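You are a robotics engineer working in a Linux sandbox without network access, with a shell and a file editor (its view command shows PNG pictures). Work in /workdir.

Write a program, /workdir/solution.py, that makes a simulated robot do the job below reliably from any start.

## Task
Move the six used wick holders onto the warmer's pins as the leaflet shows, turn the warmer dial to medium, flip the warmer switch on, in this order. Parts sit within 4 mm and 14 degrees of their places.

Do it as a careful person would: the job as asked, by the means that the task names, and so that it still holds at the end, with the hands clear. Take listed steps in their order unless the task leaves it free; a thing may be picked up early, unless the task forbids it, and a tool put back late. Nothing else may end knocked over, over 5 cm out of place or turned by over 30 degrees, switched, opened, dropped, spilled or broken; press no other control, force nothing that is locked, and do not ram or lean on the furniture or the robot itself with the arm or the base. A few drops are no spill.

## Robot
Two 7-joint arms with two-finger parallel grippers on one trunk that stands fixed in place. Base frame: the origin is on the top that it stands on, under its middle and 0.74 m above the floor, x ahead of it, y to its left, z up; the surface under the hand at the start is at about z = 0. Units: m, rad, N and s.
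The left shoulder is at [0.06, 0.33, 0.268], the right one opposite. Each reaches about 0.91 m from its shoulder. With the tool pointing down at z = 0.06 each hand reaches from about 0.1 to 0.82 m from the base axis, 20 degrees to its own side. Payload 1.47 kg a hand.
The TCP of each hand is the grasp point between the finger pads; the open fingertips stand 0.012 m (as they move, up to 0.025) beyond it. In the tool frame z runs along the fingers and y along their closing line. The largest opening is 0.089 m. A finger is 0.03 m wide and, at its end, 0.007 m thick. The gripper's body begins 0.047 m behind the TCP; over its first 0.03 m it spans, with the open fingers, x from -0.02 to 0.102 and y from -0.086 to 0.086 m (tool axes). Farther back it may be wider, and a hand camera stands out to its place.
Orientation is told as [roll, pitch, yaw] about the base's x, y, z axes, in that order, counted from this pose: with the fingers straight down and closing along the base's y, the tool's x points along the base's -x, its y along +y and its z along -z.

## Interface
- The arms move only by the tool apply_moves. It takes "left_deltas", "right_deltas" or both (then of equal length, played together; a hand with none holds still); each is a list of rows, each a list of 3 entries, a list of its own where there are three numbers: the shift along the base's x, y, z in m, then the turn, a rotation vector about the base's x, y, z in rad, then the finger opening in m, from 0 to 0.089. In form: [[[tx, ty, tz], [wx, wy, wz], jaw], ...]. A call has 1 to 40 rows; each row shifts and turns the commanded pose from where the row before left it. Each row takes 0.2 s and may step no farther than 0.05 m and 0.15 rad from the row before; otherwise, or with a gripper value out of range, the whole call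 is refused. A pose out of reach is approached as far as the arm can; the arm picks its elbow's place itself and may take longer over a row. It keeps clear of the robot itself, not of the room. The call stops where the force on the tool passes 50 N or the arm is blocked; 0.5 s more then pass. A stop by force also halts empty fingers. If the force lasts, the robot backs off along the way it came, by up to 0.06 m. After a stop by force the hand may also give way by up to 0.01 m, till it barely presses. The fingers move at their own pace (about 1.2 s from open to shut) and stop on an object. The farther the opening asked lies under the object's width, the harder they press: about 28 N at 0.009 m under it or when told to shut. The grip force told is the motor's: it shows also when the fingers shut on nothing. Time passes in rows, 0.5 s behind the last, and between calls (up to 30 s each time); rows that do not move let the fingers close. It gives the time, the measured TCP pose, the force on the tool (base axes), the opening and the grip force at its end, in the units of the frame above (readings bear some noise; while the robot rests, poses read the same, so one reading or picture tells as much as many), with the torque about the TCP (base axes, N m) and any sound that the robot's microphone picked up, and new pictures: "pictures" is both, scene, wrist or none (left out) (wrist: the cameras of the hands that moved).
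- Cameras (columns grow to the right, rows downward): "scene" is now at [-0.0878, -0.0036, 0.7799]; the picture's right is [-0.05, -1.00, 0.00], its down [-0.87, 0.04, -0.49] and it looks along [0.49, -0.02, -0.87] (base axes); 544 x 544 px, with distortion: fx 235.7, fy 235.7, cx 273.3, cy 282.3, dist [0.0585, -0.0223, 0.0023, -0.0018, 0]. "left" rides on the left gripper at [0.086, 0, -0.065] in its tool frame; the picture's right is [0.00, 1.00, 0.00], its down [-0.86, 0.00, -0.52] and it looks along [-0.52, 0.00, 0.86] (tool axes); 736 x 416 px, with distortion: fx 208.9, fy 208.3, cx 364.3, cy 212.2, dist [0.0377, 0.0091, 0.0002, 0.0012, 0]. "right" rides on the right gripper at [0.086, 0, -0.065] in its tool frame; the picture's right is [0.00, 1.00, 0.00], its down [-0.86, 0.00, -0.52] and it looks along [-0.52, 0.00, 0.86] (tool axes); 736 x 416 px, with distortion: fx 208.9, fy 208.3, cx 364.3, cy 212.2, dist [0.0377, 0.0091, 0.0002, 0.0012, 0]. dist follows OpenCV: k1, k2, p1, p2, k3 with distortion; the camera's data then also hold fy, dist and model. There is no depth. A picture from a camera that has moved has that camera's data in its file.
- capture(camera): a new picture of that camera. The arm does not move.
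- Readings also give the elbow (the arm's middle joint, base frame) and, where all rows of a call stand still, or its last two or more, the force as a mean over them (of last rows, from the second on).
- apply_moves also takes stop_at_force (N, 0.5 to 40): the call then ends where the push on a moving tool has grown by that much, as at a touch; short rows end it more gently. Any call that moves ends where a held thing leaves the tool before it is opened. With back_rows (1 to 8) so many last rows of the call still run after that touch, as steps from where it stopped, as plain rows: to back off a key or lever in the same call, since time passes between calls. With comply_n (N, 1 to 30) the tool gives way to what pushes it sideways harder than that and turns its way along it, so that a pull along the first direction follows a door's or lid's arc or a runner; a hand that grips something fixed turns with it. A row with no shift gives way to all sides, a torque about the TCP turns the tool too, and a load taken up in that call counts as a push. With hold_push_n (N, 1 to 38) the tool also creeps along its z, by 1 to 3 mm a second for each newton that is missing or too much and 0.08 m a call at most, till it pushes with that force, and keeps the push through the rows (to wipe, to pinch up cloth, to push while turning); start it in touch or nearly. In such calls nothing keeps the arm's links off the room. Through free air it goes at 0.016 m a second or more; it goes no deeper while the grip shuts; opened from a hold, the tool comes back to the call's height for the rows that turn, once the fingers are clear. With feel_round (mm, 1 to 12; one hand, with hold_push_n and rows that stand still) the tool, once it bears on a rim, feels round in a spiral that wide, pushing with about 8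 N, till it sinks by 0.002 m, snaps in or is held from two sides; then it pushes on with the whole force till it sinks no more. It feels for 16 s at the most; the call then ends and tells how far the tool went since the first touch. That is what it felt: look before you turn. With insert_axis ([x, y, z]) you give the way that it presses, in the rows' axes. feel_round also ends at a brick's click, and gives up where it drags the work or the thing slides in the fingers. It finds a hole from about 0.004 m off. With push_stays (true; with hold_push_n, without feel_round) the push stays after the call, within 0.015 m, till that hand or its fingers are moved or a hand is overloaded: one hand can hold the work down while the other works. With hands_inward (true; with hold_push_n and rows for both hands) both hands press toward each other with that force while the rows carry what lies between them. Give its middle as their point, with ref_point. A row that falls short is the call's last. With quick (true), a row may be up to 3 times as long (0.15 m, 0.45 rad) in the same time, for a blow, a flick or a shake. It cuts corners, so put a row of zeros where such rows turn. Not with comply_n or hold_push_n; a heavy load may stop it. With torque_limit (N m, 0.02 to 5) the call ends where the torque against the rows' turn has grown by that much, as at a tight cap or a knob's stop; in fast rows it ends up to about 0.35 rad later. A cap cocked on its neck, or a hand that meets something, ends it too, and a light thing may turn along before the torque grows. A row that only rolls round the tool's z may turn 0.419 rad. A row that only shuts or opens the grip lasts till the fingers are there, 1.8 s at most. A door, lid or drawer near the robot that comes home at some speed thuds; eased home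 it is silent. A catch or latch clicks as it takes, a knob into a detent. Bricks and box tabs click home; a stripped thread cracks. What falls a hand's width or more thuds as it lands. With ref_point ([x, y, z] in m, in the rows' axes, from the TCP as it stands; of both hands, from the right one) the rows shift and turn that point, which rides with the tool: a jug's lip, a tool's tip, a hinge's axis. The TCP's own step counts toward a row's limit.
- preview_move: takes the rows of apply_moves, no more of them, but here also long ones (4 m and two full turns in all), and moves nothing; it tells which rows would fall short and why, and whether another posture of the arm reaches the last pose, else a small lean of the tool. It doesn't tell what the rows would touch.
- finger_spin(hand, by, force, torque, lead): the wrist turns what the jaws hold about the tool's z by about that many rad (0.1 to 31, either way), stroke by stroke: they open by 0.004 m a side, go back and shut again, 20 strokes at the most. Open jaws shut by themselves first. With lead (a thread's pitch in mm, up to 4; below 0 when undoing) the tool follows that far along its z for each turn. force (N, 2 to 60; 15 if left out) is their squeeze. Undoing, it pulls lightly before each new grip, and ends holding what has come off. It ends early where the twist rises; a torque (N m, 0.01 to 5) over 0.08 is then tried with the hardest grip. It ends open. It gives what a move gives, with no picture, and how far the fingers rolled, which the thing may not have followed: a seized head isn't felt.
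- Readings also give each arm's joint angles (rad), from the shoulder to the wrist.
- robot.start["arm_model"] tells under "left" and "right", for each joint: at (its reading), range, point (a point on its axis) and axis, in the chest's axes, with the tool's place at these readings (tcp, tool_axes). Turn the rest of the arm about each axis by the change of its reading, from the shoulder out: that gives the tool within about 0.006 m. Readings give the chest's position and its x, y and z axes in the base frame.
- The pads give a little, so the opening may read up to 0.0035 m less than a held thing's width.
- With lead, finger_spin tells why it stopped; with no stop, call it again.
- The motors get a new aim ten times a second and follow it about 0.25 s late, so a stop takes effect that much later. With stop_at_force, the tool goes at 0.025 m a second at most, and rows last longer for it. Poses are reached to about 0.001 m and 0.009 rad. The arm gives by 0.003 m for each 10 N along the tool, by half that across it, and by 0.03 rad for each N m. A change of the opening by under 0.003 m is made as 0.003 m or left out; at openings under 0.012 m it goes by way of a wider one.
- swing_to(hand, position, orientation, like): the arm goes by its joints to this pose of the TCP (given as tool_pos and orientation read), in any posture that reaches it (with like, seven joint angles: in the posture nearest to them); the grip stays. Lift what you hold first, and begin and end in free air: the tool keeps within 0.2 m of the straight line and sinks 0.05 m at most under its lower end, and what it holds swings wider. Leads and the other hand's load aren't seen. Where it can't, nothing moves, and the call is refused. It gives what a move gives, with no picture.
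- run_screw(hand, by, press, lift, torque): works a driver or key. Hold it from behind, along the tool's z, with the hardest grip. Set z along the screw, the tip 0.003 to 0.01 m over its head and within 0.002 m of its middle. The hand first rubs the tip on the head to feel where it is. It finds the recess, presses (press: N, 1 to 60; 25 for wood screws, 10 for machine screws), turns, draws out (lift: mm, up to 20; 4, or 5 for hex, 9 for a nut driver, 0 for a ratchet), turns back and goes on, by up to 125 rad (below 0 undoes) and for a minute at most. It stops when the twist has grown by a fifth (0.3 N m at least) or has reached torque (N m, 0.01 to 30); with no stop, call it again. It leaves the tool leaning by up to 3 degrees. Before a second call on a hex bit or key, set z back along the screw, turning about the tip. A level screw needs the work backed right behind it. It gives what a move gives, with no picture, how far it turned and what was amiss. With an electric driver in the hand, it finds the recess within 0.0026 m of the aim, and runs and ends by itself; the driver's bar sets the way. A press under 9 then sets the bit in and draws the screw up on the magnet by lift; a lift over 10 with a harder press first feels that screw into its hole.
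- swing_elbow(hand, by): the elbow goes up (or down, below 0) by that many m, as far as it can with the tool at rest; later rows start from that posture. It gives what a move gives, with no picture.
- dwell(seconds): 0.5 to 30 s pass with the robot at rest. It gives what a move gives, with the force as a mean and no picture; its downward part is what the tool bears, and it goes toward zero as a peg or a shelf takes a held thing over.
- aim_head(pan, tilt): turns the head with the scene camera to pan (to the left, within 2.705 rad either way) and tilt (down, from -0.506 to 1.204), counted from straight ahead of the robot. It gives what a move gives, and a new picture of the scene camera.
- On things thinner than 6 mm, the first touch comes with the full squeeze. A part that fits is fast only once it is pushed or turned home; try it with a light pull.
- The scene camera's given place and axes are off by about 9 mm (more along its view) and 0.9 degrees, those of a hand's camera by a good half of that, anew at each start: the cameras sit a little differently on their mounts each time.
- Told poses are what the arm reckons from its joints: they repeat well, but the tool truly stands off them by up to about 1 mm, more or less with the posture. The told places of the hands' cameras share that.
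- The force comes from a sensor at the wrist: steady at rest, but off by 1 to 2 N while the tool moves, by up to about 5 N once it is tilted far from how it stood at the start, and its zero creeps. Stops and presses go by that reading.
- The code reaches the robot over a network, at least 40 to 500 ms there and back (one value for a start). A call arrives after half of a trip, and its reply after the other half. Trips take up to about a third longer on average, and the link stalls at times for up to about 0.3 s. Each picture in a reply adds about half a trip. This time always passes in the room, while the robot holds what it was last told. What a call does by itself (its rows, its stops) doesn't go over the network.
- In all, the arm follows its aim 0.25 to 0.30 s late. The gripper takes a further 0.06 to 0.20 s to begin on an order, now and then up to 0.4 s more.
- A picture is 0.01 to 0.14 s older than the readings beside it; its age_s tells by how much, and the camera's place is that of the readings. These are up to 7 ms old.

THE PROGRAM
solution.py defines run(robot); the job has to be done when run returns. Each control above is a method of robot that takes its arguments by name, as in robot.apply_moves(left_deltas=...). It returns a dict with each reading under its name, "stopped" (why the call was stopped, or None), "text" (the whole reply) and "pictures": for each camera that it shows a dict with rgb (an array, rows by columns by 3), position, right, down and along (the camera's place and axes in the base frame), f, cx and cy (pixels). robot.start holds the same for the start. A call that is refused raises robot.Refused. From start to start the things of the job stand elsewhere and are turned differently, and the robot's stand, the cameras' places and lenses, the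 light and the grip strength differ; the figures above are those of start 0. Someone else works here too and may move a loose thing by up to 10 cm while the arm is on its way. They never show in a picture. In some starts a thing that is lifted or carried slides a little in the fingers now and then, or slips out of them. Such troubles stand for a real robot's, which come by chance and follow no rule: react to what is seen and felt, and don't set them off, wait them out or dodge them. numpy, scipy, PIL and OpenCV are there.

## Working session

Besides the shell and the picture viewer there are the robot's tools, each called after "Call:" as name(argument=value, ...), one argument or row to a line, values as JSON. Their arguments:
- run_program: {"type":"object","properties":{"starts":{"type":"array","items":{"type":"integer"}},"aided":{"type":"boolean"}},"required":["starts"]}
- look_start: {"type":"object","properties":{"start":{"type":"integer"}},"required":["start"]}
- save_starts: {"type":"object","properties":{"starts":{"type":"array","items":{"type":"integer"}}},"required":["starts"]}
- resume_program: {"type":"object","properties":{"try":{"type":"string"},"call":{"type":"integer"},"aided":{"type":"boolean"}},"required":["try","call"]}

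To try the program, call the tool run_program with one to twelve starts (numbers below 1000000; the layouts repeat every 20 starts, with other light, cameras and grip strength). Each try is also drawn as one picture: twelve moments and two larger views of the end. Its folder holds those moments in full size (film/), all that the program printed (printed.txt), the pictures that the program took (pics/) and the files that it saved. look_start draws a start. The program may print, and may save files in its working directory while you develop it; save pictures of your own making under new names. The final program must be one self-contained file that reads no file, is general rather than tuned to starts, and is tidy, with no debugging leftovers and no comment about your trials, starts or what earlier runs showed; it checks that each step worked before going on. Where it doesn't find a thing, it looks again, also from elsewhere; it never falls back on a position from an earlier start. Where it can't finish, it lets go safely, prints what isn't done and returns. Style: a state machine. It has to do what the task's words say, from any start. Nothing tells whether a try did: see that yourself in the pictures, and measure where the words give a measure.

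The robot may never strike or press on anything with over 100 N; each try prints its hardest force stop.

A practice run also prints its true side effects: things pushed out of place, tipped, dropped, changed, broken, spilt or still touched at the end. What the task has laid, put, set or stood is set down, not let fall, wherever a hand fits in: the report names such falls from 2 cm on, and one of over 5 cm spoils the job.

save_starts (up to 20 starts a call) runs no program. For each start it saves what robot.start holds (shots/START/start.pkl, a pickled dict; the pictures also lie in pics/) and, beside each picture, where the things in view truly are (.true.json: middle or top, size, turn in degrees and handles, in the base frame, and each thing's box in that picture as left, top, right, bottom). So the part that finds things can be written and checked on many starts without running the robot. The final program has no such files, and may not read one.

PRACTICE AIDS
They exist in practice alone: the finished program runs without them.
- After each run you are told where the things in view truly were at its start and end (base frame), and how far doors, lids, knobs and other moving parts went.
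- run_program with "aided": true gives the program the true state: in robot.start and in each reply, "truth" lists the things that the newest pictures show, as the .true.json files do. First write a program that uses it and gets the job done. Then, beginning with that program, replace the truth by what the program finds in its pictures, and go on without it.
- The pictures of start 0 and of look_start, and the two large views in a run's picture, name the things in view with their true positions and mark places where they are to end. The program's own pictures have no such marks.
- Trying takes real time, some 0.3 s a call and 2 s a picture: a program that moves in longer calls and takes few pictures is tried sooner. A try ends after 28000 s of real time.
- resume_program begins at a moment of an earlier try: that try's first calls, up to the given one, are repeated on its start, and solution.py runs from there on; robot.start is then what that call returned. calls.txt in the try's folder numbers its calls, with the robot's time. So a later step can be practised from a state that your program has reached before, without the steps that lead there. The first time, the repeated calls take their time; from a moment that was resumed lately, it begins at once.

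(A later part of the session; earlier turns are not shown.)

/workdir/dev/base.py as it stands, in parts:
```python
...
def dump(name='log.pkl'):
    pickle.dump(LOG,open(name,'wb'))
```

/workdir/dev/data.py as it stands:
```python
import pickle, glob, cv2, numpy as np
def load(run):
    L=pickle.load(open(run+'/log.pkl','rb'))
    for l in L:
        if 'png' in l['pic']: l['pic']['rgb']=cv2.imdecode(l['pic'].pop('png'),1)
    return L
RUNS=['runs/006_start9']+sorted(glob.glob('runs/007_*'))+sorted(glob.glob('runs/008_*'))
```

View /workdir/pics/a.png

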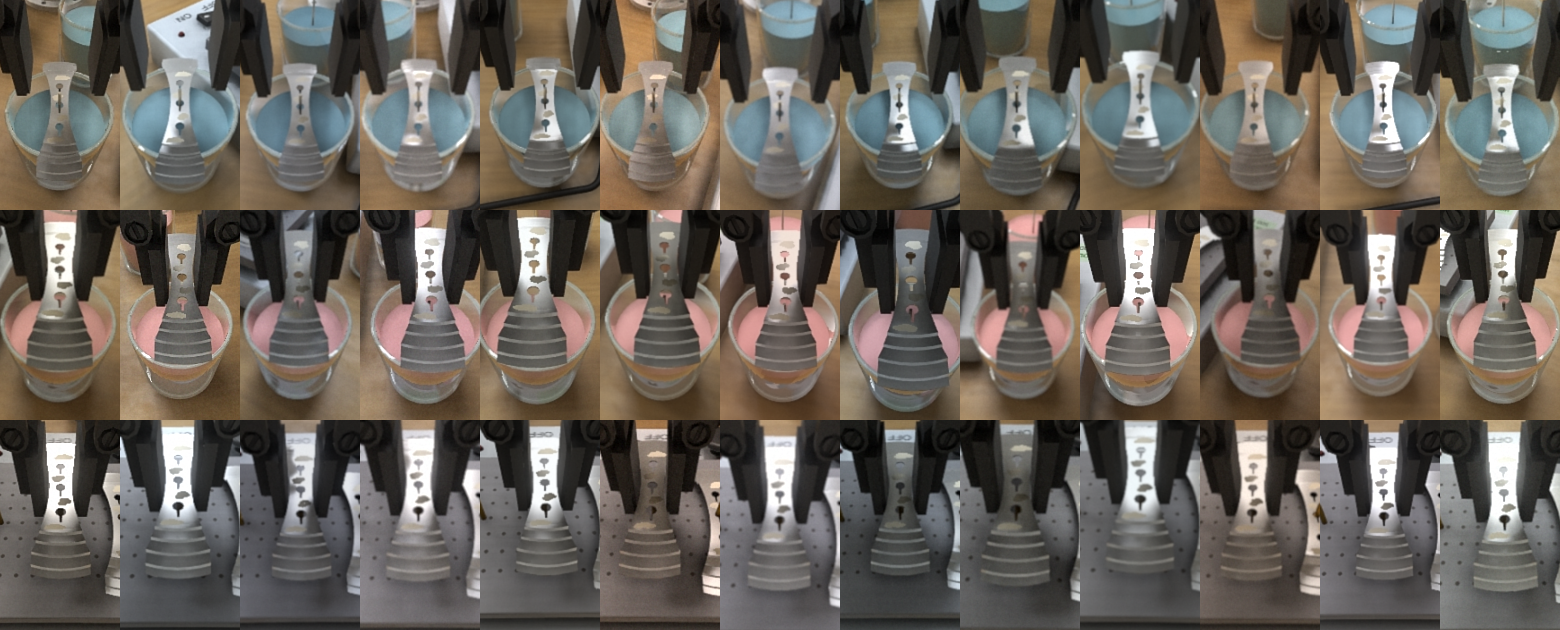

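```bash
cd /workdir; mkdir -p src; cat > src/a_head.py <<'EOF'
"""Puts the six wick holders on the warmer's pins, turns the dial to MED and switches the warmer on.

Each hand first calibrates its camera on the dot grid of the warmer's plate. A holder is found by
its outline, pinched at its waist, measured again between the fingers and lowered over its pin
with a force stop. The job runs as a state machine (class Job); each state checks its own result.
Poses are 4 x 4 matrices in the base frame; units are m, rad and N.
"""
import cv2
import numpy as np
from scipy.optimize import least_squares
from scipy.spatial import cKDTree
from scipy.spatial.transform import Rotation

# The warmer, in its own frame: origin in the middle of the plate's top, controls toward -x.
PLATE_Z = 0.078
PLATE_HALF = (0.0665, 0.130)
DOT_PITCH = (0.0133, 0.0100)
DOT_REACH = (3, 12)
PINS_Y = (0.105, 0.063, 0.021, -0.021, -0.063, -0.105)
PIN_HEIGHT = 0.022
PANEL_Z = -0.022
DIAL = np.array([-0.108, 0.0, -0.006])
DIAL_RADIUS = 0.016
DIAL_MED = np.radians(-140)
SWITCH = np.array([-0.108, -0.085, -0.018])
LAMP = np.array([-0.108, -0.125, -0.020])

# A holder, in its own frame: origin in the middle hole on the top face, keyhole slots toward +x.
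HOLDER_HALF = 0.0525
HOLDER_HEIGHT = 0.008
HOLE_RADIUS = 0.00275
HOLES_X = (-0.018, 0.0, 0.018)
STEPS = ((0.0315, -0.0018), (0.0365, -0.0036), (0.0417, -0.0054), (0.047, -0.0072))
ON_JAR_Z = 0.092

# The gripper.
TOOL_DOWN = np.diag([-1.0, 1.0, -1.0, 1.0])
OPEN = 0.089
FINGERTIP = 0.025


# ---------------------------------------------------------------- geometry

def pose(position=(0, 0, 0), yaw=0.0, pitch=0.0, roll=0.0):
    T = np.eye(4)
    T[:3, :3] = Rotation.from_euler("xyz", [roll, pitch, yaw]).as_matrix()
    T[:3, 3] = position
    return T


def nudge(steps):
    """Poses from [shift, rotation vector]; takes one step or an array of them."""
    steps = np.asarray(steps, float)
    T = np.zeros(steps.shape[:-1] + (4, 4))
    T[..., :3, :3] = Rotation.from_rotvec(steps[..., 3:]).as_matrix()
    T[..., :3, 3] = steps[..., :3]
    T[..., 3, 3] = 1
    return T


def step_between(A, B):
    """The step that nudges pose A into pose B, in A's axes."""
    D = np.linalg.inv(A) @ B
    return np.r_[D[:3, 3], Rotation.from_matrix(D[:3, :3]).as_rotvec()]


def carry(T, points):
    return np.asarray(points) @ np.swapaxes(T[..., :3, :3], -1, -2) + (T[:3, 3] if T.ndim == 2 else T[:, None, :3, 3])


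def heading(T):
    return float(np.arctan2(T[1, 0], T[0, 0]))


def wrap(angle, period=2 * np.pi):
    return (angle + period / 2) % period - period / 2


def blur(image, sigma):
    return cv2.GaussianBlur(image, (0, 0), sigma)


def sample(image, uv):
    """The image at the pixel places uv (rows by columns by 2); zero outside."""
    uv = uv.astype(np.float32)
    return cv2.remap(image, uv[..., 0], uv[..., 1], cv2.INTER_LINEAR)


class View:
    """A hand camera's picture, with the hand's pose and the camera's mount in that hand."""

    def __init__(self, picture, hand, mount, gap):
        self.picture, self.hand, self.mount, self.gap = picture, hand, mount, gap
        self.rgb = np.asarray(picture["rgb"], np.float32)
        self.focal = np.array([picture["f"], picture.get("fy", picture["f"])])
        self.centre = np.array([picture["cx"], picture["cy"]])
        self.dist = np.asarray(picture.get("dist", np.zeros(5)), float)

    @property
    def camera(self):
        return self.hand @ self.mount

    def pixels(self, points):
        """Pixel places of points given in the camera's frame."""
        depth = np.maximum(points[..., 2], 1e-3)
        x, y = np.clip(points[..., 0] / depth, -3, 3), np.clip(points[..., 1] / depth, -3, 3)
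        k1, k2, p1, p2, k3 = self.dist.tolist()
        r2 = x * x + y * y
        gain = 1 + r2 * (k1 + r2 * (k2 + r2 * k3))
        u = x * gain + 2 * p1 * x * y + p2 * (r2 + 2 * x * x)
        v = y * gain + 2 * p2 * x * y + p1 * (r2 + 2 * y * y)
        return np.stack([u, v], -1) * self.focal + self.centre

    def project(self, points, frame=np.eye(4)):
        return self.pixels(carry(np.linalg.inv(self.camera) @ frame, points))

    def on_plane(self, uv, frame):
        """Where the pixels' rays meet the plane z = 0 of frame, as x, y in that frame."""
        K = np.array([[self.focal[0], 0, self.centre[0]], [0, self.focal[1], self.centre[1]], [0, 0, 1]])
        flat = cv2.undistortPoints(np.reshape(uv, (-1, 1, 2)).astype(float), K, self.dist)[:, 0]
        T = np.linalg.inv(frame) @ self.camera
        rays = np.c_[flat, np.ones(len(flat))] @ T[:3, :3].T
        return T[:2, 3] + rays[:, :2] * (T[2, 3] / np.maximum(-rays[:, 2:], 1e-3))

    def from_above(self, image, frame, xs, ys):
        """The image laid onto the plane z = 0 of frame; rows follow xs and columns ys."""
        X, Y = np.meshgrid(xs, ys, indexing="ij")
        return sample(image, self.project(np.stack([X, Y, 0 * X], -1), frame))
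EOF
cat > src/b_warmer.py <<'EOF'


# ---------------------------------------------------------------- seeing the warmer

def warmer_template(yaw, res):
    """Brightness and greenness of the warmer's top, turned by yaw, and the mask of its outline."""
    axis = np.arange(-0.2, 0.2 + res / 2, res)
    X, Y = np.meshgrid(axis, axis, indexing="ij")
    x, y = X * np.cos(yaw) + Y * np.sin(yaw), Y * np.cos(yaw) - X * np.sin(yaw)
    body = (np.abs(x + 0.035) < 0.105) & (np.abs(y) < 0.14)
    plate = x > -PLATE_HALF[0]
    label = (np.abs(x - DIAL[0]) < 0.014) & (np.abs(y - 0.095) < 0.042)
    black = (np.hypot(x - DIAL[0], y) < DIAL_RADIUS) | ((np.abs(x - SWITCH[0]) < 0.01) & (np.abs(y - SWITCH[1]) < 0.015))
    brightness = np.select([black, plate], [0.2, 0.55], 1.0)
    return [blur(a.astype(np.float32), 1.0) for a in (brightness, label)], body.astype(np.float32)


def spot_warmer(view):
    """The rough pose of the warmer in an overview, and how well it matches (up to 1)."""
    res = 0.004
    xs, ys = np.arange(-0.05, 0.8, res), np.arange(-0.7, 0.7, res)
    top = view.from_above(blur(view.rgb, 1.0), pose([0, 0, PLATE_Z + PANEL_Z / 2]), xs, ys)
    brightness = top.mean(2)
    greenness = (top[..., 1] - (top[..., 0] + top[..., 2]) / 2) / (brightness + 20)
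    grain = np.random.default_rng(0).normal(size=brightness.shape).astype(np.float32)
    best = (-1.0, None)
    for yaw in np.radians(np.arange(-45, 46, 5)):
        templates, mask = warmer_template(yaw, res)
        score = sum(weight * cv2.matchTemplate(image, template, cv2.TM_CCOEFF_NORMED, mask=mask)
                    for weight, image, template in zip((0.6, 0.4), (brightness + 3 * grain, greenness + 0.01 * grain), templates))
        i, j = np.unravel_index(np.nanargmax(score), score.shape)
        if score[i, j] > best[0]:
            best = (float(score[i, j]), pose([xs[i] + 0.2, ys[j] + 0.2, PLATE_Z], yaw))
    return best[1], best[0]


def dark_spots(view):
    """Sub-pixel places of the small dark round spots in a picture."""
    grey = np.log(view.rgb.mean(2) + 8)
    d = blur(grey, 2.6) - blur(grey, 1.0)
    peaks = (d == cv2.dilate(d, np.ones((5, 5)))) & (d > 0.02)
    v, u = np.nonzero(peaks[2:-2, 2:-2])
    v, u = v + 2, u + 2
    gu, gv = (d[v, u + 1] - d[v, u - 1]) / 2, (d[v + 1, u] - d[v - 1, u]) / 2
    uu, vv = d[v, u + 1] + d[v, u - 1] - 2 * d[v, u], d[v + 1, u] + d[v - 1, u] - 2 * d[v, u]
    uv = (d[v + 1, u + 1] + d[v - 1, u - 1] - d[v + 1, u - 1] - d[v - 1, u + 1]) / 4
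    det = uu * vv - uv ** 2
    is_round = det > 0.14 * (uu + vv) ** 2
    det = np.where(is_round, det, 1)
    return np.c_[u - (vv * gu - uv * gv) / det, v - (uu * gv - uv * gu) / det][is_round]


DOTS = np.array([[i * DOT_PITCH[0], j * DOT_PITCH[1], 0] for i in range(-DOT_REACH[0], DOT_REACH[0] + 1)
                 for j in range(-DOT_REACH[1], DOT_REACH[1] + 1)])


def track_dots(view, warmer, spots, gates):
    """Refines a near guess of the warmer's pose. Returns it with the matched dots and their pixels."""
    tree = cKDTree(spots)
    for gate in gates:
        miss, index = tree.query(view.project(DOTS, warmer))
        dots, pixels = DOTS[miss < gate], spots[index[miss < gate]]
        if len(dots) < 12:
            break
        step = least_squares(lambda s: np.r_[(view.project(dots, warmer @ nudge(s)) - pixels).ravel(), s[:3] * 30, s[3:] * 10],
                             np.zeros(6), loss="soft_l1", f_scale=0.3, x_scale=1e-3).x
        warmer = warmer @ nudge(step)
    return warmer, dots, pixels


def match_dots(view, guess):
    """Finds the whole dot grid from a rough guess. Returns (warmer pose, dots, pixels), or None."""
    spots = dark_spots(view)
    flat = view.on_plane(spots, guess)
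    flat = flat[np.all(np.abs(flat) < np.add(PLATE_HALF, 0.03), 1)]
    if len(flat) < 40:
        return None
    edges = np.arange(-0.03, 0.0301, 0.001)
    best = (-1, None)
    for yaw in np.radians(np.arange(-8, 8.1, 1.0)):
        for scale in np.arange(0.92, 1.081, 0.02):
            offsets = (flat[:, None] - scale * carry(pose(yaw=yaw), DOTS)[:, :2]).reshape(-1, 2)
            offsets = offsets[np.abs(offsets).max(1) < 0.03]
            votes = blur(np.histogram2d(*offsets.T, bins=[edges, edges])[0], 1.0)
            i, j = np.unravel_index(votes.argmax(), votes.shape)
            if votes[i, j] > best[0]:
                best = (votes[i, j], (edges[i] + 0.0005, edges[j] + 0.0005, yaw, scale))
    x, y, yaw, scale = best[1]
    eye = carry(np.linalg.inv(guess), view.camera[:3, 3])
    warmer = track_dots(view, guess @ pose(eye + (np.array([x, y, 0]) - eye) / scale, yaw), spots, (3, 2, 1))[0]
    # The grid repeats, so the shift by whole dots that explains the most spots is the true one.
    tree = cKDTree(spots)
    shifts = [pose([i * DOT_PITCH[0], j * DOT_PITCH[1], 0]) for i in range(-2, 3) for j in range(-4, 5)]
    counts = np.array([(tree.query(view.project(DOTS, warmer @ s))[0] < 1).sum() for s in shifts])
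    if counts.max() < 80 or counts.max() - np.sort(counts)[-2] < 2:
        return None
    return track_dots(view, warmer @ shifts[counts.argmax()], spots, (1.5, 1))


def calibrate(matches, told_mount, warmer):
    """Fits the camera's mount and the level warmer's pose to (view, dots, pixels) from several poses.

    Returns both and the mean miss in pixels."""
    def unpack(q):
        return told_mount @ nudge(q[:6]), pose(q[6:9], q[9])

    def misses(q):
        mount, plate = unpack(q)
        return np.concatenate([(view.pixels(carry(np.linalg.inv(view.hand @ mount) @ plate, dots)) - pixels).ravel()
                               for view, dots, pixels in matches])

    def cost(q):
        return np.r_[misses(q), q[:3] / 0.003, q[3:6] / 0.005, (q[8] - PLATE_Z) / 0.0005]

    q = least_squares(cost, np.r_[np.zeros(6), warmer[:2, 3], PLATE_Z, heading(warmer)], x_scale=1e-3).x
    return *unpack(q), float(np.abs(misses(q)).mean())
EOF
cat > dev/lib.py <<'EOF'
import sys,glob; sys.path.insert(0,'/workdir/dev')
from data import *
import numpy as np, pickle, time
np.set_printoptions(precision=4,suppress=True,linewidth=200)
exec(''.join(open(f).read() for f in sorted(glob.glob('/workdir/src/[a-d]*.py'))))
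def handpose(l): return pose(l['pos'],l['ori'][2],l['ori'][1],l['ori'][0])
def told(l):
    p=l['pic']; T=np.eye(4); T[:3,:3]=Rotation.from_matrix(np.array([p['right'],p['down'],p['along']]).T).as_matrix(); T[:3,3]=p['position']
    return np.linalg.inv(handpose(l))@T
def mkview(l,mount=None): return View(l['pic'],handpose(l),told(l) if mount is None else mount,l['gap'])
def things(l,name): return [t for t in l['truth'] if t['name']==name]
EOF
cat > dev/t_cal.py <<'EOF'
exec(open('dev/lib.py').read())
CAL={}
for r in RUNS:
    L=load(r); d=np.array(things(L[0],'warmer dial')[0]['centre']); Wt=np.array([d[0]+0.108,d[1],0.078])
    for h in ('left','right'):
        f=[l for l in L if l['hand']==h and l['tag']=='find'][0]
        t0=time.time(); g,sc=spot_warmer(mkview(f)); t1=time.time()
        M=[];ns=[]; w=g; m0=told(f)
        for l in L:
            if l['hand']==h and l['tag']=='cal':
                v=mkview(l,m0); m=match_dots(v,w)
                if m is None: ns.append(None); continue
                if not M: w=pose([*m[0][:2,3],PLATE_Z],heading(m[0]))
                M.append((v,m[1],m[2])); ns.append(len(m[1]))
        t2=time.time()
        mount,W,e=calibrate(M,m0,w); CAL[r,h]=(mount,W)
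        print(r[5:],h,'coarse',((g[:2,3]-Wt[:2])*1000).round(0),round(np.degrees(heading(g))),round(sc,2),ns,'W',((W[:3,3]-Wt)*1000).round(1),round(np.degrees(heading(W)),2),'e',round(e,2),'mount',(step_between(m0,mount)*1000).round(1),round(t1-t0,1),round(t2-t1,1))
pickle.dump(CAL,open('dev/cal.pkl','wb'))
EOF
python3 dev/t_cal.py
```

```text
006_start9 left coarse [1. 4.] 0 0.83 [169, 166, 160, 165] W [ 0.5 -0.3  0.7] -0.21 e 0.08 mount [ 1.2  0.6  4.2  7.3 -4.2 -3.1] 0.4 2.7
006_start9 right coarse [  1. -12.] 0 0.77 [125, 126, 119, 124] W [0.2 0.1 0.2] -0.14 e 0.11 mount [ 1.8  0.1 -5.2 -5.3 -2.6 -0.8] 0.5 2.8
007_start12 left coarse [11. 12.] 0 0.7 [171, 167, 160, 164] W [-0.1  0.1  0.4] 0.14 e 0.08 mount [ 3.1  0.4 -8.6 -5.7 -8.   6.6] 0.3 3.0
007_start12 right coarse [7. 0.] 0 0.83 [122, 126, 120, 120] W [-0.1  0.1  0.3] -0.12 e 0.15 mount [-0.1 -1.5  3.8 -5.9  4.3  5.6] 0.3 1.9
007_start3 left coarse [13. 14.] 0 0.65 [169, 167, 159, 164] W [-0.4  0.1 -0.5] 0.22 e 0.16 mount [-0.3 -1.6 -3.7 -7.2 -0.2 -0.5] 0.3 2.3
007_start3 right coarse [13. -6.] 0 0.7 [128, 127, 118, 120] W [-0.  -0.   0.4] 0.21 e 0.12 mount [ 1.8  1.3 -6.4 -0.2 -0.6  2.6] 0.4 2.1Traceback (most recent call last):
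  File "/workdir/dev/t_cal.py", line 16, in <module>
    mount,W,e=calibrate(M,m0,w); CAL[r,h]=(mount,W)
              ~~~~~~~~~^^^^^^^^
  File "<string>", line 243, in calibrate
    return func(*args, **kwargs)
    vector_fun = VectorFunction(
        fun_wrapped,
    ...<6 lines>...
        workers=workers
    )
    self._update_fun()
    ~~~~~~~~~~~~~~~~^^
    self.f = self.fun_wrapped(xp_copy(self.x))
             ~~~~~~~~~~~~~~~~^^^^^^^^^^^^^^^^^
    return np.atleast_1d(self.fun(x))
                         ~~~~~~~~^^^
    return self.f(x, *self.args, **self.kwargs)
           ~~~~~~^^^^^^^^^^^^^^^^^^^^^^^^^^^^^^
  File "<string>", line 241, in cost
  File "<string>", line 237, in misses
ValueError: need at least one array to concatenate
```

```bash
cd /workdir && ls -la . src dev runs && cat src/a_head.py src/b_warmer.py
```

```text
.:
total 40
drwxr-xr-x  8 agent agent 4096 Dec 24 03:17 .
drwxr-xr-x 22 root  root  4096 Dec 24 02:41 ..
drwxr-xr-x  2 agent agent 4096 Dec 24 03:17 dev
drwxr-xr-x  2 agent agent 4096 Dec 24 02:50 pics
drwxr-xr-x 20 agent agent 4096 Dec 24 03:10 runs
drwxr-xr-x 22 agent agent 4096 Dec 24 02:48 shots
-rw-r--r--  1 agent agent 5832 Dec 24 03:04 solution.py
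drwxr-xr-x  2 agent agent 4096 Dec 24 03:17 src
drwxr-xr-x  3 agent agent 4096 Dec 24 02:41 start0

dev:
total 60
drwxr-xr-x 2 agent agent 4096 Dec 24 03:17 .
drwxr-xr-x 8 agent agent 4096 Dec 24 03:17 ..
-rw-r--r-- 1 agent agent 5832 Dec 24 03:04 aided.py
-rw-r--r-- 1 agent agent 2183 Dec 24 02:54 ba1.py
-rw-r--r-- 1 agent agent 1610 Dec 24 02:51 base.py
-rw-r--r-- 1 agent agent  298 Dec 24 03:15 data.py
-rw-r--r-- 1 agent agent  859 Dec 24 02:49 e1.py
-rw-r--r-- 1 agent agent 1242 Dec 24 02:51 e2.py
-rw-r--r-- 1 agent agent 2228 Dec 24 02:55 e3.py
-rw-r--r-- 1 agent agent 2047 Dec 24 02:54 geo.py
-rw-r--r-- 1 agent agent  691 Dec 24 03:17 lib.py
-rw-r--r-- 1 agent agent  531 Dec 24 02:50 mont.py
-rw-r--r-- 1 agent agent  224 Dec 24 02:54 q0.npy
-rw-r--r-- 1 agent agent 1054 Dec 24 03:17 t_cal.py

runs:
total 80
drwxr-xr-x 20 agent agent 4096 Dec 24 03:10 .
drwxr-xr-x  8 agent agent 4096 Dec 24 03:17 ..
drwxr-xr-x  3 agent agent 4096 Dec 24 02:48 002_start1
drwxr-xr-x  4 agent agent 4096 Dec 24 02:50 003_start0
drwxr-xr-x  4 agent agent 4096 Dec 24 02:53 004_start0
drwxr-xr-x  4 agent agent 4096 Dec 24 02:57 005_start0
drwxr-xr-x  4 agent agent 4096 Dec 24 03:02 006_start3
drwxr-xr-x  4 agent agent 4096 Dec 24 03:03 006_start9
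drwxr-xr-x  4 agent agent 4096 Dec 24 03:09 007_start12
drwxr-xr-x  4 agent agent 4096 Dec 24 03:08 007_start3
drwxr-xr-x  4 agent agent 4096 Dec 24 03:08 007_start4
drwxr-xr-x  4 agent agent 4096 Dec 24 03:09 007_start6
drwxr-xr-x  4 agent agent 4096 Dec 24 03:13 008_start20
drwxr-xr-x  4 agent agent 4096 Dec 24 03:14 008_start21
drwxr-xr-x  4 agent agent 4096 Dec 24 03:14 008_start22
drwxr-xr-x  4 agent agent 4096 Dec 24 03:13 008_start25
drwxr-xr-x  4 agent agent 4096 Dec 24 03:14 008_start27
drwxr-xr-x  4 agent agent 4096 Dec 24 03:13 008_start28
drwxr-xr-x  4 agent agent 4096 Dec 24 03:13 008_start30
drwxr-xr-x  4 agent agent 4096 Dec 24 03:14 008_start31

src:
total 24
drwxr-xr-x 2 agent agent 4096 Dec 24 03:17 .
drwxr-xr-x 8 agent agent 4096 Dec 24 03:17 ..
-rw-r--r-- 1 agent agent 4877 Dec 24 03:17 a_head.py
-rw-r--r-- 1 agent agent 5884 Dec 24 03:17 b_warmer.py
"""Puts the six wick holders on the warmer's pins, turns the dial to MED and switches the warmer on.

Each hand first calibrates its camera on the dot grid of the warmer's plate. A holder is found by
its outline, pinched at its waist, measured again between the fingers and lowered over its pin
with a force stop. The job runs as a state machine (class Job); each state checks its own result.
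Poses are 4 x 4 matrices in the base frame; units are m, rad and N.
"""
import cv2
import numpy as np
from scipy.optimize import least_squares
from scipy.spatial import cKDTree
from scipy.spatial.transform import Rotation

# The warmer, in its own frame: origin in the middle of the plate's top, controls toward -x.
PLATE_Z = 0.078
PLATE_HALF = (0.0665, 0.130)
DOT_PITCH = (0.0133, 0.0100)
DOT_REACH = (3, 12)
PINS_Y = (0.105, 0.063, 0.021, -0.021, -0.063, -0.105)
PIN_HEIGHT = 0.022
PANEL_Z = -0.022
DIAL = np.array([-0.108, 0.0, -0.006])
DIAL_RADIUS = 0.016
DIAL_MED = np.radians(-140)
SWITCH = np.array([-0.108, -0.085, -0.018])
LAMP = np.array([-0.108, -0.125, -0.020])

# A holder, in its own frame: origin in the middle hole on the top face, keyhole slots toward +x.
HOLDER_HALF = 0.0525
HOLDER_HEIGHT = 0.008
HOLE_RADIUS = 0.00275
HOLES_X = (-0.018, 0.0, 0.018)
STEPS = ((0.0315, -0.0018), (0.0365, -0.0036), (0.0417, -0.0054), (0.047, -0.0072))
ON_JAR_Z = 0.092

# The gripper.
TOOL_DOWN = np.diag([-1.0, 1.0, -1.0, 1.0])
OPEN = 0.089
FINGERTIP = 0.025


# ---------------------------------------------------------------- geometry

def pose(position=(0, 0, 0), yaw=0.0, pitch=0.0, roll=0.0):
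    T = np.eye(4)
    T[:3, :3] = Rotation.from_euler("xyz", [roll, pitch, yaw]).as_matrix()
    T[:3, 3] = position
    return T


def nudge(steps):
    """Poses from [shift, rotation vector]; takes one step or an array of them."""
    steps = np.asarray(steps, float)
    T = np.zeros(steps.shape[:-1] + (4, 4))
    T[..., :3, :3] = Rotation.from_rotvec(steps[..., 3:]).as_matrix()
    T[..., :3, 3] = steps[..., :3]
    T[..., 3, 3] = 1
    return T


def step_between(A, B):
    """The step that nudges pose A into pose B, in A's axes."""
    D = np.linalg.inv(A) @ B
    return np.r_[D[:3, 3], Rotation.from_matrix(D[:3, :3]).as_rotvec()]


def carry(T, points):
    return np.asarray(points) @ np.swapaxes(T[..., :3, :3], -1, -2) + (T[:3, 3] if T.ndim == 2 else T[:, None, :3, 3])


def heading(T):
    return float(np.arctan2(T[1, 0], T[0, 0]))


def wrap(angle, period=2 * np.pi):
    return (angle + period / 2) % period - period / 2


def blur(image, sigma):
    return cv2.GaussianBlur(image, (0, 0), sigma)


def sample(image, uv):
    """The image at the pixel places uv (rows by columns by 2); zero outside."""
    uv = uv.astype(np.float32)
    return cv2.remap(image, uv[..., 0], uv[..., 1], cv2.INTER_LINEAR)


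class View:
    """A hand camera's picture, with the hand's pose and the camera's mount in that hand."""

    def __init__(self, picture, hand, mount, gap):
        self.picture, self.hand, self.mount, self.gap = picture, hand, mount, gap
        self.rgb = np.asarray(picture["rgb"], np.float32)
        self.focal = np.array([picture["f"], picture.get("fy", picture["f"])])
        self.centre = np.array([picture["cx"], picture["cy"]])
        self.dist = np.asarray(picture.get("dist", np.zeros(5)), float)

    @property
    def camera(self):
        return self.hand @ self.mount

    def pixels(self, points):
        """Pixel places of points given in the camera's frame."""
        depth = np.maximum(points[..., 2], 1e-3)
        x, y = np.clip(points[..., 0] / depth, -3, 3), np.clip(points[..., 1] / depth, -3, 3)
        k1, k2, p1, p2, k3 = self.dist.tolist()
        r2 = x * x + y * y
        gain = 1 + r2 * (k1 + r2 * (k2 + r2 * k3))
        u = x * gain + 2 * p1 * x * y + p2 * (r2 + 2 * x * x)
        v = y * gain + 2 * p2 * x * y + p1 * (r2 + 2 * y * y)
        return np.stack([u, v], -1) * self.focal + self.centre

    def project(self, points, frame=np.eye(4)):
        return self.pixels(carry(np.linalg.inv(self.camera) @ frame, points))

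    def on_plane(self, uv, frame):
        """Where the pixels' rays meet the plane z = 0 of frame, as x, y in that frame."""
        K = np.array([[self.focal[0], 0, self.centre[0]], [0, self.focal[1], self.centre[1]], [0, 0, 1]])
        flat = cv2.undistortPoints(np.reshape(uv, (-1, 1, 2)).astype(float), K, self.dist)[:, 0]
        T = np.linalg.inv(frame) @ self.camera
        rays = np.c_[flat, np.ones(len(flat))] @ T[:3, :3].T
        return T[:2, 3] + rays[:, :2] * (T[2, 3] / np.maximum(-rays[:, 2:], 1e-3))

    def from_above(self, image, frame, xs, ys):
        """The image laid onto the plane z = 0 of frame; rows follow xs and columns ys."""
        X, Y = np.meshgrid(xs, ys, indexing="ij")
        return sample(image, self.project(np.stack([X, Y, 0 * X], -1), frame))


# ---------------------------------------------------------------- seeing the warmer

def warmer_template(yaw, res):
    """Brightness and greenness of the warmer's top, turned by yaw, and the mask of its outline."""
    axis = np.arange(-0.2, 0.2 + res / 2, res)
    X, Y = np.meshgrid(axis, axis, indexing="ij")
    x, y = X * np.cos(yaw) + Y * np.sin(yaw), Y * np.cos(yaw) - X * np.sin(yaw)
    body = (np.abs(x + 0.035) < 0.105) & (np.abs(y) < 0.14)
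    plate = x > -PLATE_HALF[0]
    label = (np.abs(x - DIAL[0]) < 0.014) & (np.abs(y - 0.095) < 0.042)
    black = (np.hypot(x - DIAL[0], y) < DIAL_RADIUS) | ((np.abs(x - SWITCH[0]) < 0.01) & (np.abs(y - SWITCH[1]) < 0.015))
    brightness = np.select([black, plate], [0.2, 0.55], 1.0)
    return [blur(a.astype(np.float32), 1.0) for a in (brightness, label)], body.astype(np.float32)


def spot_warmer(view):
    """The rough pose of the warmer in an overview, and how well it matches (up to 1)."""
    res = 0.004
    xs, ys = np.arange(-0.05, 0.8, res), np.arange(-0.7, 0.7, res)
    top = view.from_above(blur(view.rgb, 1.0), pose([0, 0, PLATE_Z + PANEL_Z / 2]), xs, ys)
    brightness = top.mean(2)
    greenness = (top[..., 1] - (top[..., 0] + top[..., 2]) / 2) / (brightness + 20)
    grain = np.random.default_rng(0).normal(size=brightness.shape).astype(np.float32)
    best = (-1.0, None)
    for yaw in np.radians(np.arange(-45, 46, 5)):
        templates, mask = warmer_template(yaw, res)
        score = sum(weight * cv2.matchTemplate(image, template, cv2.TM_CCOEFF_NORMED, mask=mask)
                    for weight, image, template in zip((0.6, 0.4), (brightness + 3 * grain, greenness + 0.01 * grain), templates))
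        i, j = np.unravel_index(np.nanargmax(score), score.shape)
        if score[i, j] > best[0]:
            best = (float(score[i, j]), pose([xs[i] + 0.2, ys[j] + 0.2, PLATE_Z], yaw))
    return best[1], best[0]


def dark_spots(view):
    """Sub-pixel places of the small dark round spots in a picture."""
    grey = np.log(view.rgb.mean(2) + 8)
    d = blur(grey, 2.6) - blur(grey, 1.0)
    peaks = (d == cv2.dilate(d, np.ones((5, 5)))) & (d > 0.02)
    v, u = np.nonzero(peaks[2:-2, 2:-2])
    v, u = v + 2, u + 2
    gu, gv = (d[v, u + 1] - d[v, u - 1]) / 2, (d[v + 1, u] - d[v - 1, u]) / 2
    uu, vv = d[v, u + 1] + d[v, u - 1] - 2 * d[v, u], d[v + 1, u] + d[v - 1, u] - 2 * d[v, u]
    uv = (d[v + 1, u + 1] + d[v - 1, u - 1] - d[v + 1, u - 1] - d[v - 1, u + 1]) / 4
    det = uu * vv - uv ** 2
    is_round = det > 0.14 * (uu + vv) ** 2
    det = np.where(is_round, det, 1)
    return np.c_[u - (vv * gu - uv * gv) / det, v - (uu * gv - uv * gu) / det][is_round]


DOTS = np.array([[i * DOT_PITCH[0], j * DOT_PITCH[1], 0] for i in range(-DOT_REACH[0], DOT_REACH[0] + 1)
                 for j in range(-DOT_REACH[1], DOT_REACH[1] + 1)])


def track_dots(view, warmer, spots, gates):
    """Refines a near guess of the warmer's pose. Returns it with the matched dots and their pixels."""
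    tree = cKDTree(spots)
    for gate in gates:
        miss, index = tree.query(view.project(DOTS, warmer))
        dots, pixels = DOTS[miss < gate], spots[index[miss < gate]]
        if len(dots) < 12:
            break
        step = least_squares(lambda s: np.r_[(view.project(dots, warmer @ nudge(s)) - pixels).ravel(), s[:3] * 30, s[3:] * 10],
                             np.zeros(6), loss="soft_l1", f_scale=0.3, x_scale=1e-3).x
        warmer = warmer @ nudge(step)
    return warmer, dots, pixels


def match_dots(view, guess):
    """Finds the whole dot grid from a rough guess. Returns (warmer pose, dots, pixels), or None."""
    spots = dark_spots(view)
    flat = view.on_plane(spots, guess)
    flat = flat[np.all(np.abs(flat) < np.add(PLATE_HALF, 0.03), 1)]
    if len(flat) < 40:
        return None
    edges = np.arange(-0.03, 0.0301, 0.001)
    best = (-1, None)
    for yaw in np.radians(np.arange(-8, 8.1, 1.0)):
        for scale in np.arange(0.92, 1.081, 0.02):
            offsets = (flat[:, None] - scale * carry(pose(yaw=yaw), DOTS)[:, :2]).reshape(-1, 2)
            offsets = offsets[np.abs(offsets).max(1) < 0.03]
            votes = blur(np.histogram2d(*offsets.T, bins=[edges, edges])[0], 1.0)
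            i, j = np.unravel_index(votes.argmax(), votes.shape)
            if votes[i, j] > best[0]:
                best = (votes[i, j], (edges[i] + 0.0005, edges[j] + 0.0005, yaw, scale))
    x, y, yaw, scale = best[1]
    eye = carry(np.linalg.inv(guess), view.camera[:3, 3])
    warmer = track_dots(view, guess @ pose(eye + (np.array([x, y, 0]) - eye) / scale, yaw), spots, (3, 2, 1))[0]
    # The grid repeats, so the shift by whole dots that explains the most spots is the true one.
    tree = cKDTree(spots)
    shifts = [pose([i * DOT_PITCH[0], j * DOT_PITCH[1], 0]) for i in range(-2, 3) for j in range(-4, 5)]
    counts = np.array([(tree.query(view.project(DOTS, warmer @ s))[0] < 1).sum() for s in shifts])
    if counts.max() < 80 or counts.max() - np.sort(counts)[-2] < 2:
        return None
    return track_dots(view, warmer @ shifts[counts.argmax()], spots, (1.5, 1))


def calibrate(matches, told_mount, warmer):
    """Fits the camera's mount and the level warmer's pose to (view, dots, pixels) from several poses.

    Returns both and the mean miss in pixels."""
    def unpack(q):
        return told_mount @ nudge(q[:6]), pose(q[6:9], q[9])

    def misses(q):
        mount, plate = unpack(q)
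        return np.concatenate([(view.pixels(carry(np.linalg.inv(view.hand @ mount) @ plate, dots)) - pixels).ravel()
                               for view, dots, pixels in matches])

    def cost(q):
        return np.r_[misses(q), q[:3] / 0.003, q[3:6] / 0.005, (q[8] - PLATE_Z) / 0.0005]

    q = least_squares(cost, np.r_[np.zeros(6), warmer[:2, 3], PLATE_Z, heading(warmer)], x_scale=1e-3).x
    return *unpack(q), float(np.abs(misses(q)).mean())
```

```bash
cd /workdir && cat dev/aided.py dev/lib.py dev/data.py dev/t_cal.py
```

```text
import numpy as np, pickle, cv2
from scipy.spatial.transform import Rotation as Rot
LOG=[]
class Arm:
    def __init__(s,robot,hand):
        s.r=robot; s.h=hand; s.side=1 if hand=='left' else -1; s.take(robot.start); s.jaw=0.089
    def take(s,rep):
        s.rep=rep; s.p=np.array(rep[s.h+'_tool_pos']); s.rpy=np.array(rep[s.h+'_orientation'],float)
        ref=np.arctan2(s.p[1]-0.33*s.side,s.p[0]-0.06)+s.side*(rep[s.h+'_joint angles'][6]+np.pi); s.rpy[2]=ref+(s.rpy[2]-ref+np.pi)%(2*np.pi)-np.pi; s.gap=rep[s.h+'_finger_gap']
    def go(s,p=None,yaw=None,tilt=(0,0),jaw=None,step=0.04,hold=0,tag=None,**k):
        p=s.p if p is None else np.array(p,float); e=np.array([*tilt,s.rpy[2] if yaw is None else yaw]); s.jaw=s.jaw if jaw is None else jaw
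        n=max(1,int(np.ceil(max(np.linalg.norm(p-s.p)/step,np.linalg.norm(e-s.rpy)/0.13))))
        Rs=Rot.from_euler('xyz',np.linspace(s.rpy,e,n+1)); W=(Rs[1:]*Rs[:-1].inv()).as_rotvec()
        rows=[[list((p-s.p)/n),list(w),s.jaw] for w in W]+[[[0,0,0],[0,0,0],s.jaw]]*(hold or (2 if tag else 0))
        rep=s.r.apply_moves(**{s.h+'_deltas':rows[:40]},pictures='wrist' if tag else 'none',**k)
        t0=s.rep['clock']; s.take(rep)
        err=np.linalg.norm(s.p-p)
        if (err>0.003 or np.abs(e-s.rpy).max()>0.03 or rep['stopped']) and 'force on the tool changed' not in str(rep['stopped']):
            print('!!',s.h,tag,'want',p.round(3),e.round(2),'at',s.p,s.rpy.round(2),'J',rep[s.h+'_joint angles'],[l for l in rep['text'].split('\n') if ':' not in l[:24] or 'heard' in l or 'stop' in l])
        elif 'heard' in rep['text']: print('heard',tag,[l for l in rep['text'].split('\n') if 'heard' in l])
        if tag:
            pic=dict(rep['pictures'][s.h]); pic['png']=cv2.imencode('.png',pic.pop('rgb'))[1]
            LOG.append(dict(tag=tag,hand=s.h,pic=pic,pos=rep[s.h+'_tool_pos'],ori=rep[s.h+'_orientation'],gap=s.gap,truth=rep.get('truth'),clock=rep['clock']))
        return rep
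def holders(rep): return [t for t in rep['truth'] if t['name']=='used wick holder']
def near(rep,p): return min(holders(rep),key=lambda t:np.linalg.norm(np.array(t['centre'][:2])-p[:2]))
def inhand(a):
    t=near(a.rep,a.p); d=Rot.from_euler('z',-a.rpy[2]).apply(np.array(t['centre'])-a.p)
    return (d*1000).round(1).tolist(),round(float(t['yaw']-np.degrees(a.rpy[2])+90)%180-90,1),t['tilt'],a.gap
def run(robot):
    try: job(robot)
    finally: pickle.dump(LOG,open('log.pkl','wb'))
def job(robot):
    A={h:Arm(robot,h) for h in('left','right')}
    dial=np.array([t for t in robot.start['truth'] if t['name']=='warmer dial'][0]['centre']); W=dial+[0.108,0,0]
    park=lambda a:a.go([0.30,a.side*0.42+min(0,W[1])*(a.side<0),0.32],a.side*np.pi,jaw=0.089)
    A['right'].go([0.40,-0.28,0.32],-np.pi,tag='find'); A['left'].go([0.40,0.18,0.32],np.pi,tag='find')
    park(A['right'])
    for h in ('left','right'):
        a=A[h]; s=a.side; PI=s*np.pi
        a.go([W[0]-0.04,W[1],0.24],PI,jaw=0.089)
        a.go([W[0]-0.05,W[1],0.17],PI,tag='cal')
        a.go([W[0],W[1]+s*0.03,0.16],s*np.pi/2,tilt=(0,0.3),tag='cal')
        a.go([W[0]+0.01,W[1],0.15],s*0.3,tag='cal')
        a.go([W[0]-0.02,W[1],0.17],s*2.4,tilt=(-0.35*s,0.2),tag='cal')
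        a.go([0.40,W[1]+s*0.30,0.27],PI,tag='survey')
        a.go([0.25,W[1]+s*0.30,0.27],PI,tag='survey')
        for k in range(3):
            todo=[t for t in holders(a.rep) if (t['centre'][1]-W[1])*s>0.14]
            if not todo: print('!! none left'); break
            t=todo[0]; pin=W[:2]+[0,0.105-0.042*(k+(0 if s>0 else 3))]
            for it in range(4):
                c=np.array(t['centre']); yaw=PI+np.radians((t['yaw']+90)%180-90); top=t['foot_top_z'][1]
                a.go([c[0],c[1],0.20],yaw,jaw=0.034,tag='far')
                a.go([c[0],c[1],0.145],yaw,tag='near')
                t2=near(a.rep,c)
                if np.linalg.norm(np.array(t2['centre'])-c)<0.002: break
                print('!! moved',t,t2); t=t2
            a.go([c[0],c[1],top+0.017],yaw,step=0.005,stop_at_force=4,tag='straddle')
            a.go(jaw=0.006,hold=3); g=inhand(a)
            a.go([c[0],c[1],0.146],yaw,step=0.012,tag='lift'); l=inhand(a)
            a.go([*pin,0.146],PI,step=0.03); m=inhand(a)
            a.go([*pin,0.128],PI,step=0.01,tag='over'); o=inhand(a)
            (print(h,k,'grip',g,'lift',l,'carry',m,'over',o) if np.abs(np.array(g[0])-o[0]).max()>1.6 or o[2]>1 or abs(o[1])>1.5 else None)
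            t=near(a.rep,a.p)
            if np.linalg.norm(np.array(t['centre'])-a.p)>0.04 or a.gap<0.01:
                print('!! lost',holders(a.rep)); a.go([*pin,0.25],jaw=0.089,tag='lost'); continue
            d=pin-t['centre'][:2]
            if np.linalg.norm(d)>0.0012: a.go(a.p+[*d,0])
            a.go([*a.p[:2],0.101],step=0.002,stop_at_force=3,tag='in'); z=a.p[2]
            a.go(jaw=0.028,hold=3)
            a.go([*a.p[:2],0.15],step=0.012,tag='placed'); t=near(a.rep,a.p)
            (print('    placed',z,((np.array(t['centre'][:2])-pin)*1000).round(1),t['yaw'],t['tilt'],t['foot_top_z']) if z>0.104 or t['tilt']>1 or abs(t['yaw'])>2 else None)
        if h=='left': a.go([a.p[0],a.p[1]+0.05,0.25]); park(a)
    a.go([W[0]-0.04,W[1],0.2],PI,jaw=0.089,tag='all')
    a.go([*dial[:2],0.15],PI,jaw=0.046,tag='dial0')
    a.go([*dial[:2],0.14],np.radians(-20),tag='dial1')
    a.go([*dial[:2],0.085],step=0.005,stop_at_force=5)
    a.go(jaw=0.022,hold=3)
    a.go(yaw=np.radians(-160),hold=2)
    a.go(jaw=0.046,hold=3)
    a.go([*dial[:2],0.14],step=0.015,tag='dial2')
    a.go([dial[0],dial[1]-0.094,0.14],PI,jaw=0.0)
    a.go([dial[0],dial[1]-0.094,0.095],hold=3)
    a.go([dial[0],dial[1]-0.094,0.080],step=0.001,stop_at_force=8); print('switch z',a.p[2])
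    a.go([dial[0],dial[1]-0.094,0.14])
    a.go([dial[0],dial[1]-0.07,0.15],jaw=0.089,tag='switch')
    a.go([dial[0]+0.05,dial[1]-0.1,0.3])
import sys,glob; sys.path.insert(0,'/workdir/dev')
from data import *
import numpy as np, pickle, time
np.set_printoptions(precision=4,suppress=True,linewidth=200)
exec(''.join(open(f).read() for f in sorted(glob.glob('/workdir/src/[a-d]*.py'))))
def handpose(l): return pose(l['pos'],l['ori'][2],l['ori'][1],l['ori'][0])
def told(l):
    p=l['pic']; T=np.eye(4); T[:3,:3]=Rotation.from_matrix(np.array([p['right'],p['down'],p['along']]).T).as_matrix(); T[:3,3]=p['position']
    return np.linalg.inv(handpose(l))@T
def mkview(l,mount=None): return View(l['pic'],handpose(l),told(l) if mount is None else mount,l['gap'])
def things(l,name): return [t for t in l['truth'] if t['name']==name]
import pickle, glob, cv2, numpy as np
def load(run):
    L=pickle.load(open(run+'/log.pkl','rb'))
    for l in L:
        if 'png' in l['pic']: l['pic']['rgb']=cv2.imdecode(l['pic'].pop('png'),1)
    return L
RUNS=['runs/006_start9']+sorted(glob.glob('runs/007_*'))+sorted(glob.glob('runs/008_*'))
exec(open('dev/lib.py').read())
CAL={}
for r in RUNS:
    L=load(r); d=np.array(things(L[0],'warmer dial')[0]['centre']); Wt=np.array([d[0]+0.108,d[1],0.078])
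    for h in ('left','right'):
        f=[l for l in L if l['hand']==h and l['tag']=='find'][0]
        t0=time.time(); g,sc=spot_warmer(mkview(f)); t1=time.time()
        M=[];ns=[]; w=g; m0=told(f)
        for l in L:
            if l['hand']==h and l['tag']=='cal':
                v=mkview(l,m0); m=match_dots(v,w)
                if m is None: ns.append(None); continue
                if not M: w=pose([*m[0][:2,3],PLATE_Z],heading(m[0]))
                M.append((v,m[1],m[2])); ns.append(len(m[1]))
        t2=time.time()
        mount,W,e=calibrate(M,m0,w); CAL[r,h]=(mount,W)
        print(r[5:],h,'coarse',((g[:2,3]-Wt[:2])*1000).round(0),round(np.degrees(heading(g))),round(sc,2),ns,'W',((W[:3,3]-Wt)*1000).round(1),round(np.degrees(heading(W)),2),'e',round(e,2),'mount',(step_between(m0,mount)*1000).round(1),round(t1-t0,1),round(t2-t1,1))
pickle.dump(CAL,open('dev/cal.pkl','wb'))
```

```bash
cd /workdir && cat > /tmp/t1.py <<'E'
exec(open('dev/lib.py').read())
r='runs/007_start4'; L=load(r); d=np.array(things(L[0],'warmer dial')[0]['centre']); Wt=np.array([d[0]+0.108,d[1],0.078])
f=[l for l in L if l['hand']=='left' and l['tag']=='find'][0]
g,sc=spot_warmer(mkview(f)); print(g[:3,3]-Wt,np.degrees(heading(g)),sc)
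ims=[f['pic']['rgb'].copy()]
for l in L:
    if l['hand']=='left' and l['tag']=='cal':
        v=mkview(l); s=dark_spots(v); im=l['pic']['rgb'].copy()
        for u in s: cv2.circle(im,tuple(np.round(u).astype(int)),3,(255,0,0),1)
        ims.append(im); print(len(s), match_dots(v,pose(Wt)) is not None)
cv2.imwrite('/tmp/a.png',np.vstack([np.hstack(ims[:2]),np.hstack(ims[2:4])])[...,::-1])
E
python3 /tmp/t1.py
```

```text
[-0.023 -0.338  0.   ] -45.00000000000001 0.6619950532913208
1424 True
1342 True
1435 True
1192 True
```

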